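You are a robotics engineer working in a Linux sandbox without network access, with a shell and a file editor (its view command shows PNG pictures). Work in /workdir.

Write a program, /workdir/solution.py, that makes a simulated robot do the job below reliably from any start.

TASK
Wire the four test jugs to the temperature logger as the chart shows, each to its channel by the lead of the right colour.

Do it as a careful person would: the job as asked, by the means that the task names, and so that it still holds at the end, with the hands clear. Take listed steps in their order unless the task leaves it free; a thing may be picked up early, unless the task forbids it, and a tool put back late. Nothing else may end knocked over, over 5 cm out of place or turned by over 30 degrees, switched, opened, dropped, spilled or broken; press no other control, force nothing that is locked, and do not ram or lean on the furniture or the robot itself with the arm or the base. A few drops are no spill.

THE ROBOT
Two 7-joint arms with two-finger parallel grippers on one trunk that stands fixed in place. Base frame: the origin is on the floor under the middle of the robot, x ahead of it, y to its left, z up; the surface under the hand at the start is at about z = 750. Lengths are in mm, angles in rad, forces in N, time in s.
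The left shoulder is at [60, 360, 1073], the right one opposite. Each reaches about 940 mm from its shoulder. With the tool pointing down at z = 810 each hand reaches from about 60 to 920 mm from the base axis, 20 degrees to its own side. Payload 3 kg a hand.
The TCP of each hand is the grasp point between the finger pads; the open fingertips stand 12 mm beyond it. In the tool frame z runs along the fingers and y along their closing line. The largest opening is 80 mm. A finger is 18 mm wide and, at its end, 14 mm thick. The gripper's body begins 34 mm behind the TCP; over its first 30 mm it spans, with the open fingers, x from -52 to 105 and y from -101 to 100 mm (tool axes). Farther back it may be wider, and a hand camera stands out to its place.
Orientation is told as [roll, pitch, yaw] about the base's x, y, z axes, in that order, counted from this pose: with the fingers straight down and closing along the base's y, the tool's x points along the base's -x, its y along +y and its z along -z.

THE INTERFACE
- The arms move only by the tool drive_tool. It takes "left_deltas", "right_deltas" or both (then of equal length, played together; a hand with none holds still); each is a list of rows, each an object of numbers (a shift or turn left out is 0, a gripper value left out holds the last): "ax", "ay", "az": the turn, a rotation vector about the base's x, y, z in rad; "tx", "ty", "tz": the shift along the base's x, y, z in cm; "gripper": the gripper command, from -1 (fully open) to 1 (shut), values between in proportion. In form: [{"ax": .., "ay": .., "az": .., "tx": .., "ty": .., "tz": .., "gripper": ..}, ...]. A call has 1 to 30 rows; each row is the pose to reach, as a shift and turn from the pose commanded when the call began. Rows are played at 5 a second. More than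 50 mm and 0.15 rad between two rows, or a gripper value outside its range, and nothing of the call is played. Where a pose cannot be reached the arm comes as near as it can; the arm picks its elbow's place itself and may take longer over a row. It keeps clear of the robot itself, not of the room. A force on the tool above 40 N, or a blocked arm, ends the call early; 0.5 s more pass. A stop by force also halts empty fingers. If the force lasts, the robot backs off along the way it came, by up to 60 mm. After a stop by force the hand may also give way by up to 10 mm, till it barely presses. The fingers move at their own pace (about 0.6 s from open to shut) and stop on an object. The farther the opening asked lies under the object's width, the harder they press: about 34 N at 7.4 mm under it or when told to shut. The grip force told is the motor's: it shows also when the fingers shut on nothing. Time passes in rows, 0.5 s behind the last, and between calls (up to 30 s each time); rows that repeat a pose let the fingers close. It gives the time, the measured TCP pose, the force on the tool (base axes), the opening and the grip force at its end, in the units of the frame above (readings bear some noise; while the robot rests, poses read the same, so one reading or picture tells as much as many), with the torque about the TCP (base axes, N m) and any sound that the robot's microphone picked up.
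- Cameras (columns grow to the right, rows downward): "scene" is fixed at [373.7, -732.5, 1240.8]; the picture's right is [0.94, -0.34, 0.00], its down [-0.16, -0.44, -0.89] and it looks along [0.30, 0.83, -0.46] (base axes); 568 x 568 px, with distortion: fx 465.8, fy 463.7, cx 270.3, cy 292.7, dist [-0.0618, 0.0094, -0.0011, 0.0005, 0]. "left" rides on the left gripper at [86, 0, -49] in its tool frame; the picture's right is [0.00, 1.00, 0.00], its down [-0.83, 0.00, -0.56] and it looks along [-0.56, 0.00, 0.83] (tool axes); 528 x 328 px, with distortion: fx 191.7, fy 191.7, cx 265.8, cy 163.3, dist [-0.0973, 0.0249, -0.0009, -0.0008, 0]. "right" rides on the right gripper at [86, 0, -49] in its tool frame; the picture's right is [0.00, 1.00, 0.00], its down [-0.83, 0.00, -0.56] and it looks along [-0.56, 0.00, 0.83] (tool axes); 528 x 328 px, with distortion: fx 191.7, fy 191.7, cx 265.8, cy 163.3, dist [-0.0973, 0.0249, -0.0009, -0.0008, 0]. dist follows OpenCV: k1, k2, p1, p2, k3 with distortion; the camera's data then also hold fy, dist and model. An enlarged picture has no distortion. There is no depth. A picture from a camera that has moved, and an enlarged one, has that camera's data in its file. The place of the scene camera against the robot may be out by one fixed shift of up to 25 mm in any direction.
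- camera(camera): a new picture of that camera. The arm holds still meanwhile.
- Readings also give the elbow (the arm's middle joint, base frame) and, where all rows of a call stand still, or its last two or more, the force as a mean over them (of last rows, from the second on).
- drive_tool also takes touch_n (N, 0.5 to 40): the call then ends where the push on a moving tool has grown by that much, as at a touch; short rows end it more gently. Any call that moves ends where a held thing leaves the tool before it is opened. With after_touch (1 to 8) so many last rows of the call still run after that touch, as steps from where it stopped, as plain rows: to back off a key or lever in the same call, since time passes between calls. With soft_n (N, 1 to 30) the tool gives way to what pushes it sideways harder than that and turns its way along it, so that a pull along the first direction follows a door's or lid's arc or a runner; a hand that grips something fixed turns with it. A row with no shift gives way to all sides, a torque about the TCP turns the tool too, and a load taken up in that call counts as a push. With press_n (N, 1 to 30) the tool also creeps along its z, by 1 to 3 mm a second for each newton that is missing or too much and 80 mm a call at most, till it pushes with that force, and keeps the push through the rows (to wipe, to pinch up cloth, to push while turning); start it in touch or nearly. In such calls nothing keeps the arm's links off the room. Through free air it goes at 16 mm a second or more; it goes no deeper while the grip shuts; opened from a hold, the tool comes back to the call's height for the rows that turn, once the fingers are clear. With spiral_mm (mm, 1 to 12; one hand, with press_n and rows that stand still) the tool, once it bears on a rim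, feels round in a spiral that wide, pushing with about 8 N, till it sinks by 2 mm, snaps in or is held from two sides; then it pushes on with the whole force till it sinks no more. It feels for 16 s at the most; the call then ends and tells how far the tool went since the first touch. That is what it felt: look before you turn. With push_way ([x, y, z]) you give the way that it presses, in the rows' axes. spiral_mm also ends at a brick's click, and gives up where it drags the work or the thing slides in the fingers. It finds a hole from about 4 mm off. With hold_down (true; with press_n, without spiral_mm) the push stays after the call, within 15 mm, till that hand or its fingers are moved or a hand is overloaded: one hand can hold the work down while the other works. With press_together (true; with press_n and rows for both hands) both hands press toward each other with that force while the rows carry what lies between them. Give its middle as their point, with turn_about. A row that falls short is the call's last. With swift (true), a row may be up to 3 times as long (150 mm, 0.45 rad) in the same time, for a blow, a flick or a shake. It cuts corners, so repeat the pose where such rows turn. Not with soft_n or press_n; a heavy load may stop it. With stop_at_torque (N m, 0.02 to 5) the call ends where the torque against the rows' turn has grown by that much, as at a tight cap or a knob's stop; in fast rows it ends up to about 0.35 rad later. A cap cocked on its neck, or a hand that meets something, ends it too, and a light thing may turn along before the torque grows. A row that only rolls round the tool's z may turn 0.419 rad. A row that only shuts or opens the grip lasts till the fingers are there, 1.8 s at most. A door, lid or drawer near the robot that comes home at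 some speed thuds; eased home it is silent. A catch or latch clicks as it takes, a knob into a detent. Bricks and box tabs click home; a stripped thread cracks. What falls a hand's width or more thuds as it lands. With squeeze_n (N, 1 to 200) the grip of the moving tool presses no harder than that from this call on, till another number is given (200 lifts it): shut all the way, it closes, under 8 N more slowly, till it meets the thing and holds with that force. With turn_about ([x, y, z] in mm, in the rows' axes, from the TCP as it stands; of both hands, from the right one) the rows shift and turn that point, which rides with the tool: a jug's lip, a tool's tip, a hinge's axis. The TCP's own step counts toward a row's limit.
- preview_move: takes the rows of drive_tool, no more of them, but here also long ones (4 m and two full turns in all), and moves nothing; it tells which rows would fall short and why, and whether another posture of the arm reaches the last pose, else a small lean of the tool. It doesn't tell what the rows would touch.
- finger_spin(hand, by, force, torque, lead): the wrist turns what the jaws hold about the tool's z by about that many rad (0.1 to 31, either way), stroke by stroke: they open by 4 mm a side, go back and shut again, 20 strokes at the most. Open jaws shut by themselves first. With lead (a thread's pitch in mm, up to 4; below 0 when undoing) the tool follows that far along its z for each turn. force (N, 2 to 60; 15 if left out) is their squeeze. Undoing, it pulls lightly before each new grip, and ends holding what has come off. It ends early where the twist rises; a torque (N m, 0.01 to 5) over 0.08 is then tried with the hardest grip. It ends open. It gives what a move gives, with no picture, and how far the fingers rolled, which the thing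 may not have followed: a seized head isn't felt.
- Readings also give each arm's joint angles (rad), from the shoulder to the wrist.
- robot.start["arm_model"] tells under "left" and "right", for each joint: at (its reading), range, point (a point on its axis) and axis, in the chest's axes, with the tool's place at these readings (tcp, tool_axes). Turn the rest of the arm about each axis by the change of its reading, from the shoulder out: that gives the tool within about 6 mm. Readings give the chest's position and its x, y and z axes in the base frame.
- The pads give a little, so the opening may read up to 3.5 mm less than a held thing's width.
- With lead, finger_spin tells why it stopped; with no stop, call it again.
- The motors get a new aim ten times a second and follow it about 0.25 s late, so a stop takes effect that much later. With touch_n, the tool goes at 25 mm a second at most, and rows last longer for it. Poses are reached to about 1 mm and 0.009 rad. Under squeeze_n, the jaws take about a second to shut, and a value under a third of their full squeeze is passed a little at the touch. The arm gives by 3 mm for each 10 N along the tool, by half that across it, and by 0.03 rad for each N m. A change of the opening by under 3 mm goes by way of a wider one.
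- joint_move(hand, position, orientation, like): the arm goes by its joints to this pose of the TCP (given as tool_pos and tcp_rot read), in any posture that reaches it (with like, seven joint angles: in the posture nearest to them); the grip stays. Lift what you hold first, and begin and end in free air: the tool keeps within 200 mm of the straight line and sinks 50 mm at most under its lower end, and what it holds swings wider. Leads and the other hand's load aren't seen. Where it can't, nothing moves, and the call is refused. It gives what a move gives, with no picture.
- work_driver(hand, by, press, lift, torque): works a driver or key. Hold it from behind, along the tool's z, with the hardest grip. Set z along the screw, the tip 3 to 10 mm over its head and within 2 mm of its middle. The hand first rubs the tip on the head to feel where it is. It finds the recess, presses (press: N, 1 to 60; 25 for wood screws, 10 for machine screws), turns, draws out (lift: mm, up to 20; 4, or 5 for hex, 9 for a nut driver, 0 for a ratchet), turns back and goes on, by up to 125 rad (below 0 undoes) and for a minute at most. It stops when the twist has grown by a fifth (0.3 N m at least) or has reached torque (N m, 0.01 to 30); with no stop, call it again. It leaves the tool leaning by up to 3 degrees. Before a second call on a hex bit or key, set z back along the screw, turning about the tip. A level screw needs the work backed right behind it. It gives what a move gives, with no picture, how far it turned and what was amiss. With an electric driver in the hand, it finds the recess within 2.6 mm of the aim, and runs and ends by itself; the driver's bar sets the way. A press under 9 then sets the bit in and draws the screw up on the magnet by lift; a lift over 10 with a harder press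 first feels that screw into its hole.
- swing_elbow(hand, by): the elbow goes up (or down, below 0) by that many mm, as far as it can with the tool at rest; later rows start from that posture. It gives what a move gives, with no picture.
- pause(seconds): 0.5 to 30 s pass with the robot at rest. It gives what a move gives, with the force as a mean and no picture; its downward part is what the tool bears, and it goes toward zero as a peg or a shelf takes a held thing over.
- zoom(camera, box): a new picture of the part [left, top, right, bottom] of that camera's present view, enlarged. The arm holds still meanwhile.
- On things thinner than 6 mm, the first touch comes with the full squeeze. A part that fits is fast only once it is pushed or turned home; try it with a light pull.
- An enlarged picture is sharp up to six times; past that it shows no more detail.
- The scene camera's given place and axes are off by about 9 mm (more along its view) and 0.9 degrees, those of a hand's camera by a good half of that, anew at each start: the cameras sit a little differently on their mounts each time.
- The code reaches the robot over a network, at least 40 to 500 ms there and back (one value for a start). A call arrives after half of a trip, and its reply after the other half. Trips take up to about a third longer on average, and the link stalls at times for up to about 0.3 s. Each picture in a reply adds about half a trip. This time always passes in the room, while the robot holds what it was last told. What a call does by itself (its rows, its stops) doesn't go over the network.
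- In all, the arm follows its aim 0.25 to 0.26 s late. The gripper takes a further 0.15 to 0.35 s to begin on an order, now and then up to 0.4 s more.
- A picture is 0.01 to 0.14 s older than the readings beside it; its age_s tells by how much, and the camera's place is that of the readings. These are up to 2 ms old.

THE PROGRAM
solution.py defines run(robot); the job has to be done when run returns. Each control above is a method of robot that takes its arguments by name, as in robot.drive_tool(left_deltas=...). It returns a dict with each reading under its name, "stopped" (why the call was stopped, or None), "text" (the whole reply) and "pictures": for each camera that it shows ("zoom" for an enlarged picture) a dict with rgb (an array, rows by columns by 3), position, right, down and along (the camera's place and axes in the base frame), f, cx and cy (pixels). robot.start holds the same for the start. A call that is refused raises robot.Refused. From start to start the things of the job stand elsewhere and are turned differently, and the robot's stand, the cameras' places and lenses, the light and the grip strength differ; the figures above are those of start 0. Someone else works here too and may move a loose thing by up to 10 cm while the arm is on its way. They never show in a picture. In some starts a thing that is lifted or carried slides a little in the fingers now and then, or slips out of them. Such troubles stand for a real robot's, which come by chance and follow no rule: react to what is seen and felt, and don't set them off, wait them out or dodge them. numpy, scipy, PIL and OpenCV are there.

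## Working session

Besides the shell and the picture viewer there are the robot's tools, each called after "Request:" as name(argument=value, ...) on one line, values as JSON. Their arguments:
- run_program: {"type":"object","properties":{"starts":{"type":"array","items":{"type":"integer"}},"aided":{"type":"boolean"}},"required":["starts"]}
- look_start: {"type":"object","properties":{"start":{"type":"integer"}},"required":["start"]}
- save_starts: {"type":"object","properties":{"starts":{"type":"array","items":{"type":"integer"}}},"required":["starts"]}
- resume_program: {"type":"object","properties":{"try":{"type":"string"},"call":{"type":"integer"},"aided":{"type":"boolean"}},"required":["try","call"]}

Start 0 reads:
t: 0.0
left_tool_pos: [555.1, 137.7, 1110.0]
left_tcp_rot: [0.0, 0.0, 0.0]
left_wrist_force: [-0.4, 0.5, -0.6]
left_moment: [0.0, -0.01, 0.0]
left_gripper_width: 79.8
left_gripper_force: 0.0
left_joint angles: [0.326, -0.042, 0.094, 2.018, 0.003, 1.166, 0.419]
left_elbow: [121.4, 333.3, 1391.8]
right_tool_pos: [475.3, -294.8, 1063.7]
right_tcp_rot: [0.0, 0.0, 0.0]
right_wrist_force: [-0.5, 0.4, -0.3]
right_moment: [-0.01, 0.0, 0.01]
right_gripper_width: 80.0
right_gripper_force: 0.1
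right_joint angles: [0.07, -0.377, 0.08, 2.487, 0.035, 1.031, 0.127]
right_elbow: [19.4, -354.6, 1397.6]
chest position: [0.0, 0.1, 1073.1]
chest axes: [[1.0, -0.0002, 0.0], [0.0002, 1.0, 0.0], [0.0, 0.0, 1.0]]
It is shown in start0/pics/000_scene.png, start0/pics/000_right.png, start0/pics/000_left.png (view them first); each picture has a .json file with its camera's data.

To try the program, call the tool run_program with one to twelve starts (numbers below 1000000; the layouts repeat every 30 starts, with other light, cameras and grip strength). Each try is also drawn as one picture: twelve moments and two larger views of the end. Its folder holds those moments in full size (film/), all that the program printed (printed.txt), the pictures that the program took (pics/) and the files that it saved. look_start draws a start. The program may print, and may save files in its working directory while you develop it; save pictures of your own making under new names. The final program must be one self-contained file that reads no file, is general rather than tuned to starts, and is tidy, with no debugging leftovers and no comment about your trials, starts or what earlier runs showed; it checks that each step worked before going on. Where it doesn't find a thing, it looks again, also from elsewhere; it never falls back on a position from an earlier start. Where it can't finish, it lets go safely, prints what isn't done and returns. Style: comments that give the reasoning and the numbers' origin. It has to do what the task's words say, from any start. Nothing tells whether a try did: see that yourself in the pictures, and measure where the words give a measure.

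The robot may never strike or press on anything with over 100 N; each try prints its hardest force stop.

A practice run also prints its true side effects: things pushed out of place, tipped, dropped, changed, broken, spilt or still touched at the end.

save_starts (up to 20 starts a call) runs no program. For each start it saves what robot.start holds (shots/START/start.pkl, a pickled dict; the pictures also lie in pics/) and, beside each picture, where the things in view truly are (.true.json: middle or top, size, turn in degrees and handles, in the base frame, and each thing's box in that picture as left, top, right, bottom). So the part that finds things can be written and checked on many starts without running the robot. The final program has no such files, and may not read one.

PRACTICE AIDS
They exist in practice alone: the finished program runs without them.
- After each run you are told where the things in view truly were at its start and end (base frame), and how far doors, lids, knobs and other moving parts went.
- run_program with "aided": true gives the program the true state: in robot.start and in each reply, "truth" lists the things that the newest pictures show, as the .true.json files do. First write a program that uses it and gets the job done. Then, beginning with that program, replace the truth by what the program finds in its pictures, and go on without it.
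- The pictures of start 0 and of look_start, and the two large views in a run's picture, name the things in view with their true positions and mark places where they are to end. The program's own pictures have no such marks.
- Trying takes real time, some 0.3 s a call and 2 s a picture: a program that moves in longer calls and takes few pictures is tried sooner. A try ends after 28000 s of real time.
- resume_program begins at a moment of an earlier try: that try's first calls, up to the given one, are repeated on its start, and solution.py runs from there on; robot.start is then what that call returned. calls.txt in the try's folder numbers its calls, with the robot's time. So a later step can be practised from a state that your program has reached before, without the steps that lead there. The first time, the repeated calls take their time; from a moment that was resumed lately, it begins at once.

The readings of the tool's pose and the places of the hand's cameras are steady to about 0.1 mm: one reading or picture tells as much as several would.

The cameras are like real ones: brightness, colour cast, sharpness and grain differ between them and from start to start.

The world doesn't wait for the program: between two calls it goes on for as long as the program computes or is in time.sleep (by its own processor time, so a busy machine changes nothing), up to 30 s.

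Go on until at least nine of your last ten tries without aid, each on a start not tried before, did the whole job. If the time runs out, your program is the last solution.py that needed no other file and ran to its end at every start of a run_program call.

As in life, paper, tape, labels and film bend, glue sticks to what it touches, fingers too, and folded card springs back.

```bash
cd /workdir; ls -laR . | head -50; cat start0/pics/*.json; nproc; free -g
```

```text
.:
total 16
drwxr-xr-x  4 agent agent 4096 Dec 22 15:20 .
drwxr-xr-x 22 root  root  4096 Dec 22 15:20 ..
drwxr-xr-x  2 agent agent 4096 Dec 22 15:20 pics
drwxr-xr-x  3 agent agent 4096 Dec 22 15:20 start0

./pics:
total 8
drwxr-xr-x 2 agent agent 4096 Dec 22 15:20 .
drwxr-xr-x 4 agent agent 4096 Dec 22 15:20 ..

./start0:
total 12
drwxr-xr-x 3 agent agent 4096 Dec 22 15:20 .
drwxr-xr-x 4 agent agent 4096 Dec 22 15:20 ..
drwxr-xr-x 2 agent agent 4096 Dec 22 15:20 pics

./start0/pics:
total 888
drwxr-xr-x 2 agent agent   4096 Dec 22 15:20 .
drwxr-xr-x 3 agent agent   4096 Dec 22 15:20 ..
-rw-r--r-- 1 agent agent    274 Jan  1  1970 000_left.json
-rw-r--r-- 1 agent agent 222923 Jan  1  1970 000_left.png
-rw-r--r-- 1 agent agent    275 Jan  1  1970 000_right.json
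-rw-r--r-- 1 agent agent 235706 Jan  1  1970 000_right.png
-rw-r--r-- 1 agent agent    275 Jan  1  1970 000_scene.json
-rw-r--r-- 1 agent agent 425398 Jan  1  1970 000_scene.png
{"position": [468.8, 137.8, 1159.0], "right": [0.0007, 1.0, -0.0012], "down": [0.8268, 0.0001, 0.5626], "along": [0.5626, -0.0013, -0.8268], "f": 191.7, "cx": 265.8, "cy": 163.3, "fy": 191.7, "dist": [-0.0973, 0.0249, -0.0009, -0.0008, 0], "model": "radial", "age_s": 0.019}{"position": [390.1, -294.1, 1113.6], "right": [0.0009, 1.0, -0.001], "down": [0.8268, -0.0001, 0.5624], "along": [0.5624, -0.0013, -0.8268], "f": 191.7, "cx": 265.8, "cy": 163.3, "fy": 191.7, "dist": [-0.0973, 0.0249, -0.0009, -0.0008, 0], "model": "radial", "age_s": 0.047}{"position": [373.7, -732.5, 1240.8], "right": [0.9406, -0.3396, 0.0], "down": [-0.1572, -0.4353, -0.8864], "along": [0.301, 0.8338, -0.4628], "f": 465.8, "cx": 270.3, "cy": 292.7, "fy": 463.7, "dist": [-0.0618, 0.0094, -0.0011, 0.0005, 0], "model": "radial", "age_s": 0.097}2
               total        used        free      shared  buff/cache   available
Mem:               3           0           3           0           0           3
Swap:              0           0           0
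```

View /workdir/start0/pics/000_scene.png

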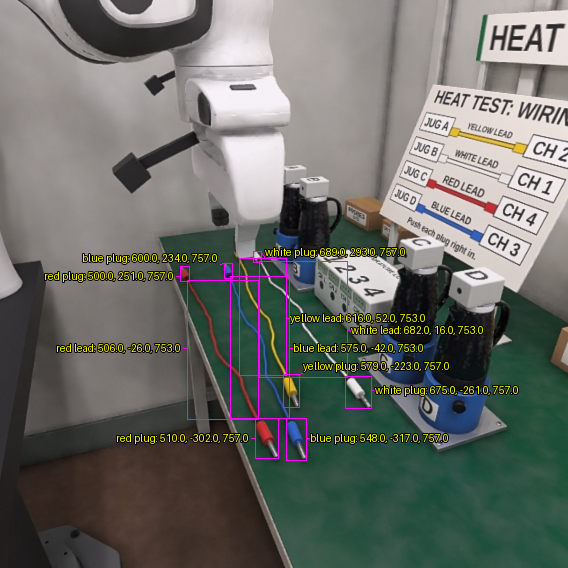

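View /workdir/start0/pics/000_right.png

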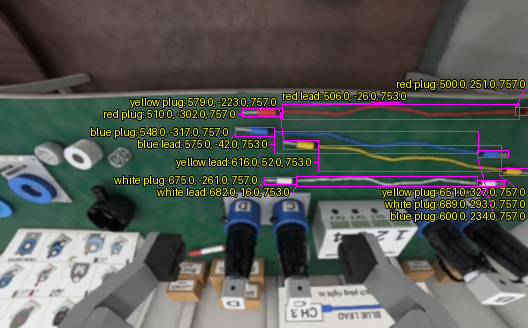

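View /workdir/start0/pics/000_left.png

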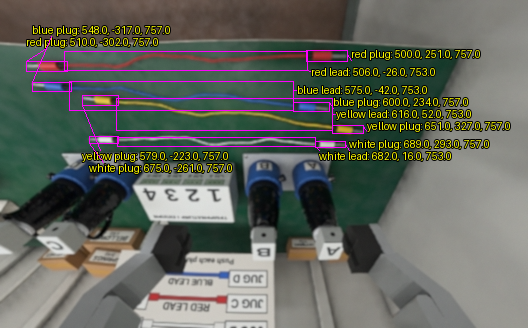

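Request:
save_starts(starts=[0,1,2,3,4,5,6,7,8,9,10,11,12,13,14,15,16,17,18,19])

```text
shots/0: start.pkl, pics/000_scene.true.json, pics/000_right.true.json, pics/000_left.true.json
shots/1: start.pkl, pics/000_scene.true.json, pics/000_right.true.json, pics/000_left.true.json
shots/2: start.pkl, pics/000_scene.true.json, pics/000_right.true.json, pics/000_left.true.json
shots/3: start.pkl, pics/000_scene.true.json, pics/000_right.true.json, pics/000_left.true.json
shots/4: start.pkl, pics/000_scene.true.json, pics/000_right.true.json, pics/000_left.true.json
shots/5: start.pkl, pics/000_scene.true.json, pics/000_right.true.json, pics/000_left.true.json
shots/6: start.pkl, pics/000_scene.true.json, pics/000_right.true.json, pics/000_left.true.json
shots/7: start.pkl, pics/000_scene.true.json, pics/000_right.true.json, pics/000_left.true.json
shots/8: start.pkl, pics/000_scene.true.json, pics/000_right.true.json, pics/000_left.true.json
shots/9: start.pkl, pics/000_scene.true.json, pics/000_right.true.json, pics/000_left.true.json
shots/10: start.pkl, pics/000_scene.true.json, pics/000_right.true.json, pics/000_left.true.json
shots/11: start.pkl, pics/000_scene.true.json, pics/000_right.true.json, pics/000_left.true.json
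shots/12: start.pkl, pics/000_scene.true.json, pics/000_right.true.json, pics/000_left.true.json
shots/13: start.pkl, pics/000_scene.true.json, pics/000_right.true.json, pics/000_left.true.json
shots/14: start.pkl, pics/000_scene.true.json, pics/000_right.true.json, pics/000_left.true.json
shots/15: start.pkl, pics/000_scene.true.json, pics/000_right.true.json, pics/000_left.true.json
shots/16: start.pkl, pics/000_scene.true.json, pics/000_right.true.json, pics/000_left.true.json
shots/17: start.pkl, pics/000_scene.true.json, pics/000_right.true.json, pics/000_left.true.json
shots/18: start.pkl, pics/000_scene.true.json, pics/000_right.true.json, pics/000_left.true.json
shots/19: start.pkl, pics/000_scene.true.json, pics/000_right.true.json, pics/000_left.true.json
```

Request:
look_start(start=1)

```text
t: 0.0
left_tool_pos: [605.6, 259.9, 1097.1]
left_tcp_rot: [0.0, 0.0, 0.0]
left_wrist_force: [-1.0, 0.9, -0.5]
left_moment: [0.0, 0.0, 0.02]
left_gripper_width: 80.1
left_gripper_force: 0.1
left_joint angles: [0.143, 0.002, 0.038, 1.998, 0.0, 1.141, 0.182]
left_elbow: [141.7, 343.8, 1391.1]
right_tool_pos: [644.9, -216.2, 1047.6]
right_tcp_rot: [0.0, 0.0, 0.0]
right_wrist_force: [0.0, 1.0, -0.4]
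right_moment: [0.01, 0.0, -0.01]
right_gripper_width: 80.3
right_gripper_force: 0.1
right_joint angles: [0.159, 0.183, 0.087, 1.894, -0.017, 1.065, 0.253]
right_elbow: [196.9, -330.0, 1367.4]
chest position: [0.1, -0.1, 1073.0]
chest axes: [[1.0, 0.0, 0.0], [0.0, 1.0, 0.0], [0.0, 0.0, 1.0]]
pictures: runs/002_start1/pics/000_scene.png, runs/002_start1/pics/000_right.png, runs/002_start1/pics/000_left.png
```

```bash
cd /workdir; ls shots/0/pics; cat shots/0/pics/000_scene.true.json; echo; cat shots/0/pics/000_left.true.json; python3 -c "
import pickle
d=pickle.load(open('shots/0/start.pkl','rb'))
for k,v in d.items():
    if k!='pictures': print(k,':',v)
for k,v in d['pictures'].items(): print(k,{a:(b if a!='rgb' else b.shape) for a,b in v.items()})
"; python3 -c "import cv2,scipy,numpy,sys;print(cv2.__version__,scipy.__version__,numpy.__version__,sys.version)"; pip list 2>/dev/null; fc-list | head -20
```

```text
000_left.json
000_left.png
000_left.true.json
000_right.json
000_right.png
000_right.true.json
000_scene.json
000_scene.png
000_scene.true.json
{"time_s": 0.0, "things": [{"name": "yellow lead", "centre": [616.0, 52.0, 753.0], "corners": [[646.0, 291.0, 757.0], [646.0, 291.0, 757.0], [583.0, -187.0, 757.0], [583.0, -187.0, 757.0]], "top_z": 757.0, "box": [239, 258, 286, 375]}, {"name": "yellow plug", "centre": [651.0, 327.0, 757.0], "size": [15.0, 15.0, 76.0], "yaw": 173.0, "tilt": 90, "foot_top_z": [749.0, 766.0]}, {"name": "yellow plug", "centre": [579.0, -223.0, 757.0], "size": [15.0, 15.0, 76.0], "yaw": 172.0, "tilt": 90, "foot_top_z": [749.0, 766.0], "box": [283, 374, 299, 407]}, {"name": "white lead", "centre": [682.0, 16.0, 753.0], "corners": [[676.0, -225.0, 757.0], [689.0, 257.0, 757.0], [689.0, 257.0, 757.0], [676.0, -225.0, 757.0]], "top_z": 757.0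, "box": [259, 261, 347, 377]}, {"name": "white plug", "centre": [689.0, 293.0, 757.0], "size": [15.0, 15.0, 76.0], "yaw": -175.0, "tilt": 90, "foot_top_z": [750.0, 765.0], "box": [253, 251, 261, 262]}, {"name": "white plug", "centre": [675.0, -261.0, 757.0], "size": [15.0, 15.0, 76.0], "yaw": 176.0, "tilt": 90, "foot_top_z": [749.0, 765.0], "box": [345, 376, 371, 408]}, {"name": "red lead", "centre": [506.0, -26.0, 753.0], "corners": [[510.0, -267.0, 757.0], [501.0, 215.0, 757.0], [501.0, 215.0, 757.0], [510.0, -267.0, 757.0]], "top_z": 757.0, "box": [187, 280, 258, 419]}, {"name": "red plug", "centre": [500.0, 251.0, 757.0], "size": [15.0, 15.0, 76.0], "yaw": -178.0, "tilt": 90, "foot_top_z": [749.0, 766.0], "box": [180, 266, 189, 281]}, {"name": "red plug", "centre": [510.0, -302.0, 757.0], "size": [15.0, 15.0, 76.0], "yaw": -180.0, "tilt": 90, "foot_top_z": [749.0, 766.0], "box": [255, 418, 278, 458]}, {"name": "blue lead", "centre": [575.0, -42.0, 753.0], "corners": [[596.0, 198.0, 757.0], [596.0, 198.0, 757.0], [551.0, -282.0, 757.0], [551.0, -282.0, 757.0]], "top_z": 757.0, "box": [230, 276, 289, 418]}, {"name": "blue plug", "centre": [600.0, 234.0, 757.0], "size": [15.0, 15.0, 76.0], "yaw": 175.0, "tilt": 90, "foot_top_z": [749.0, 766.0], "box": [224, 263, 232, 278]}, {"name": "blue plug", "centre": [548.0, -317.0, 757.0], "size": [15.0, 15.0, 76.0], "yaw": 174.0, "tilt": 90, "foot_top_z": [749.0, 766.0], "box": [286, 418, 306, 460]}]}
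{"time_s": 0.0, "things": [{"name": "yellow lead", "centre": [616.0, 52.0, 753.0], "corners": [[646.0, 291.0, 757.0], [646.0, 291.0, 757.0], [583.0, -187.0, 757.0], [583.0, -187.0, 757.0]], "top_z": 757.0, "box": [116, 98, 332, 130]}, {"name": "yellow plug", "centre": [651.0, 327.0, 757.0], "size": [15.0, 15.0, 76.0], "yaw": 173.0, "tilt": 90, "foot_top_z": [749.0, 766.0], "box": [332, 125, 363, 133]}, {"name": "yellow plug", "centre": [579.0, -223.0, 757.0], "size": [15.0, 15.0, 76.0], "yaw": 172.0, "tilt": 90, "foot_top_z": [749.0, 766.0], "box": [82, 95, 118, 105]}, {"name": "white lead", "centre": [682.0, 16.0, 753.0], "corners": [[676.0, -225.0, 757.0], [689.0, 257.0, 757.0], [689.0, 257.0, 757.0], [676.0, -225.0, 757.0]], "top_z": 757.0, "box": [117, 137, 315, 146]}, {"name": "white plug", "centre": [689.0, 293.0, 757.0], "size": [15.0, 15.0, 76.0], "yaw": -175.0, "tilt": 90, "foot_top_z": [750.0, 765.0], "box": [315, 141, 345, 147]}, {"name": "white plug", "centre": [675.0, -261.0, 757.0], "size": [15.0, 15.0, 76.0], "yaw": 176.0, "tilt": 90, "foot_top_z": [749.0, 765.0], "box": [89, 136, 118, 143]}, {"name": "red lead", "centre": [506.0, -26.0, 753.0], "corners": [[510.0, -267.0, 757.0], [501.0, 215.0, 757.0], [501.0, 215.0, 757.0], [510.0, -267.0, 757.0]], "top_z": 757.0, "box": [64, 51, 307, 70]}, {"name": "red plug", "centre": [500.0, 251.0, 757.0], "size": [15.0, 15.0, 76.0], "yaw": -178.0, "tilt": 90, "foot_top_z": [749.0, 766.0], "box": [306, 50, 347, 61]}, {"name": "red plug", "centre": [510.0, -302.0, 757.0], "size": [15.0, 15.0, 76.0], "yaw": -180.0, "tilt": 90, "foot_top_z": [749.0, 766.0], "box": [26, 61, 67, 71]}, {"name": "blue lead", "centre": [575.0, -42.0, 753.0], "corners": [[596.0, 198.0, 757.0], [596.0, 198.0, 757.0], [551.0, -282.0, 757.0], [551.0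, -282.0, 757.0]], "top_z": 757.0, "box": [69, 81, 293, 110]}, {"name": "blue plug", "centre": [600.0, 234.0, 757.0], "size": [15.0, 15.0, 76.0], "yaw": 175.0, "tilt": 90, "foot_top_z": [749.0, 766.0], "box": [293, 102, 329, 111]}, {"name": "blue plug", "centre": [548.0, -317.0, 757.0], "size": [15.0, 15.0, 76.0], "yaw": 174.0, "tilt": 90, "foot_top_z": [749.0, 766.0], "box": [32, 82, 71, 91]}]}stopped : None
text : t: 0.0
left_tool_pos: [555.1, 137.7, 1110.0]
left_tcp_rot: [0.0, 0.0, 0.0]
left_wrist_force: [-0.4, 0.5, -0.6]
left_moment: [0.0, -0.01, 0.0]
left_gripper_width: 79.8
left_gripper_force: 0.0
left_joint angles: [0.326, -0.042, 0.094, 2.018, 0.003, 1.166, 0.419]
left_elbow: [121.4, 333.3, 1391.8]
right_tool_pos: [475.3, -294.8, 1063.7]
right_tcp_rot: [0.0, 0.0, 0.0]
right_wrist_force: [-0.5, 0.4, -0.3]
right_moment: [-0.01, 0.0, 0.01]
right_gripper_width: 80.0
right_gripper_force: 0.1
right_joint angles: [0.07, -0.377, 0.08, 2.487, 0.035, 1.031, 0.127]
right_elbow: [19.4, -354.6, 1397.6]
chest position: [0.0, 0.1, 1073.1]
chest axes: [[1.0, -0.0002, 0.0], [0.0002, 1.0, 0.0], [0.0, 0.0, 1.0]]
t : 0.0
left_tool_pos : [555.1, 137.7, 1110.0]
left_tcp_rot : [0.0, 0.0, 0.0]
left_wrist_force : [-0.4, 0.5, -0.6]
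left_moment : [0.0, -0.01, 0.0]
left_gripper_width : 79.8
left_gripper_force : 0.0
left_joint angles : [0.326, -0.042, 0.094, 2.018, 0.003, 1.166, 0.419]
left_elbow : [121.4, 333.3, 1391.8]
right_tool_pos : [475.3, -294.8, 1063.7]
right_tcp_rot : [0.0, 0.0, 0.0]
right_wrist_force : [-0.5, 0.4, -0.3]
right_moment : [-0.01, 0.0, 0.01]
right_gripper_width : 80.0
right_gripper_force : 0.1
right_joint angles : [0.07, -0.377, 0.08, 2.487, 0.035, 1.031, 0.127]
right_elbow : [19.4, -354.6, 1397.6]
chest position : [0.0, 0.1, 1073.1]
chest axes : [[1.0, -0.0002, 0.0], [0.0002, 1.0, 0.0], [0.0, 0.0, 1.0]]
arm_model : {'left': {'at': [0.32568, -0.04224, 0.0946, 2.01725, 0.00436, 1.1664, 0.41836], 'range': [[-2.86234, 2.86234], [-1.72788, 1.72788], [-2.86234, 2.86234], [0.10472, 3.03687], [-2.86234, 2.86234], [-0.57596, 3.12414], [-3.64774, 2.07694]], 'point': [[60.0, 360.0, 0.0], [60.0, 360.0, 0.0], [47.3, 364.3, 315.7], [122.6, 330.6, 319.2], [474.7, 173.6, 244.0], [474.7, 173.6, 244.0], [555.1, 137.9, 137.0]], 'axis': [[0.0, 0.0, -1.0], [0.3199, 0.9474, 0.0], [0.0401, -0.0135, -0.9991], [0.408, 0.913, 0.004], [-0.84, 0.3736, 0.3934], [0.4064, 0.9137, 0.0], [-0.0001, 0.0, 1.0]], 'slides': [False, False, False, False, False, False, False], 'tcp': [555.1, 137.9, 37.0], 'tool_axes': [[-1.0, 0.0002, -0.0001], [0.0002, 1.0, 0.0], [0.0001, 0.0, -1.0]]}, 'right': {'at': [0.06999, -0.37751, 0.08098, 2.48657, 0.03473, 1.03166, 0.12758], 'range': [[-2.86234, 2.86234], [-1.72788, 1.72788], [-2.86234, 2.86234], [0.10472, 3.03687], [-2.86234, 2.86234], [-0.57596, 3.12414], [-3.64774, 2.07694]], 'point': [[60.0, -360.0, 0.0], [60.0, -360.0, 0.0], [-56.2, -368.1, 293.7], [19.6, -356.1, 324.1], [388.1, -306.0, 197.7], [388.1, -306.0, 197.7], [475.3, -294.8, 90.7]], 'axis': [[0.0, 0.0, 1.0], [-0.0699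, 0.9976, 0.0], [-0.3677, -0.0258, 0.9296], [-0.1447, 0.989, -0.0298], [0.8512, 0.1091, -0.5134], [-0.1271, 0.9919, 0.0], [0.0, 0.0, -1.0]], 'slides': [False, False, False, False, False, False, False], 'tcp': [475.3, -294.8, -9.3], 'tool_axes': [[-1.0, 0.0002, 0.0], [0.0002, 1.0, 0.0], [0.0, 0.0, -1.0]]}}
scene {'position': array([ 373.7, -732.5, 1240.8]), 'right': array([ 0.9406, -0.3396,  0.    ]), 'down': array([-0.1572, -0.4353, -0.8864]), 'along': array([ 0.301 ,  0.8338, -0.4628]), 'f': 465.8, 'cx': 270.3, 'cy': 292.7, 'fy': 463.7, 'dist': array([-0.0618,  0.0094, -0.0011,  0.0005,  0.    ]), 'model': 'radial', 'age_s': 0.097, 'rgb': (568, 568, 3)}
right {'position': array([ 390.1, -294.1, 1113.6]), 'right': array([ 9.e-04,  1.e+00, -1.e-03]), 'down': array([ 8.268e-01, -1.000e-04,  5.624e-01]), 'along': array([ 0.5624, -0.0013, -0.8268]), 'f': 191.7, 'cx': 265.8, 'cy': 163.3, 'fy': 191.7, 'dist': array([-0.0973,  0.0249, -0.0009, -0.0008,  0.    ]), 'model': 'radial', 'age_s': 0.047, 'rgb': (328, 528, 3)}
left {'position': array([ 468.8,  137.8, 1159. ]), 'right': array([ 7.0e-04,  1.0e+00, -1.2e-03]), 'down': array([8.268e-01, 1.000e-04, 5.626e-01]), 'along': array([ 0.5626, -0.0013, -0.8268]), 'f': 191.7, 'cx': 265.8, 'cy': 163.3, 'fy': 191.7, 'dist': array([-0.0973,  0.0249, -0.0009, -0.0008,  0.    ]), 'model': 'radial', 'age_s': 0.019, 'rgb': (328, 528, 3)}
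4.12.0 1.16.1 2.3.5 3.13.15 (main, Aug  5 2026, 12:25:43) [GCC 15.3.0]bash: fc-list: command not found
```

Request:
save_starts(starts=[20,21,22,23,24,25,26,27,28,29])

```text
shots/20: start.pkl, pics/000_scene.true.json, pics/000_right.true.json, pics/000_left.true.json
shots/21: start.pkl, pics/000_scene.true.json, pics/000_right.true.json, pics/000_left.true.json
shots/22: start.pkl, pics/000_scene.true.json, pics/000_right.true.json, pics/000_left.true.json
shots/23: start.pkl, pics/000_scene.true.json, pics/000_right.true.json, pics/000_left.true.json
shots/24: start.pkl, pics/000_scene.true.json, pics/000_right.true.json, pics/000_left.true.json
shots/25: start.pkl, pics/000_scene.true.json, pics/000_right.true.json, pics/000_left.true.json
shots/26: start.pkl, pics/000_scene.true.json, pics/000_right.true.json, pics/000_left.true.json
shots/27: start.pkl, pics/000_scene.true.json, pics/000_right.true.json, pics/000_left.true.json
shots/28: start.pkl, pics/000_scene.true.json, pics/000_right.true.json, pics/000_left.true.json
shots/29: start.pkl, pics/000_scene.true.json, pics/000_right.true.json, pics/000_left.true.json
```

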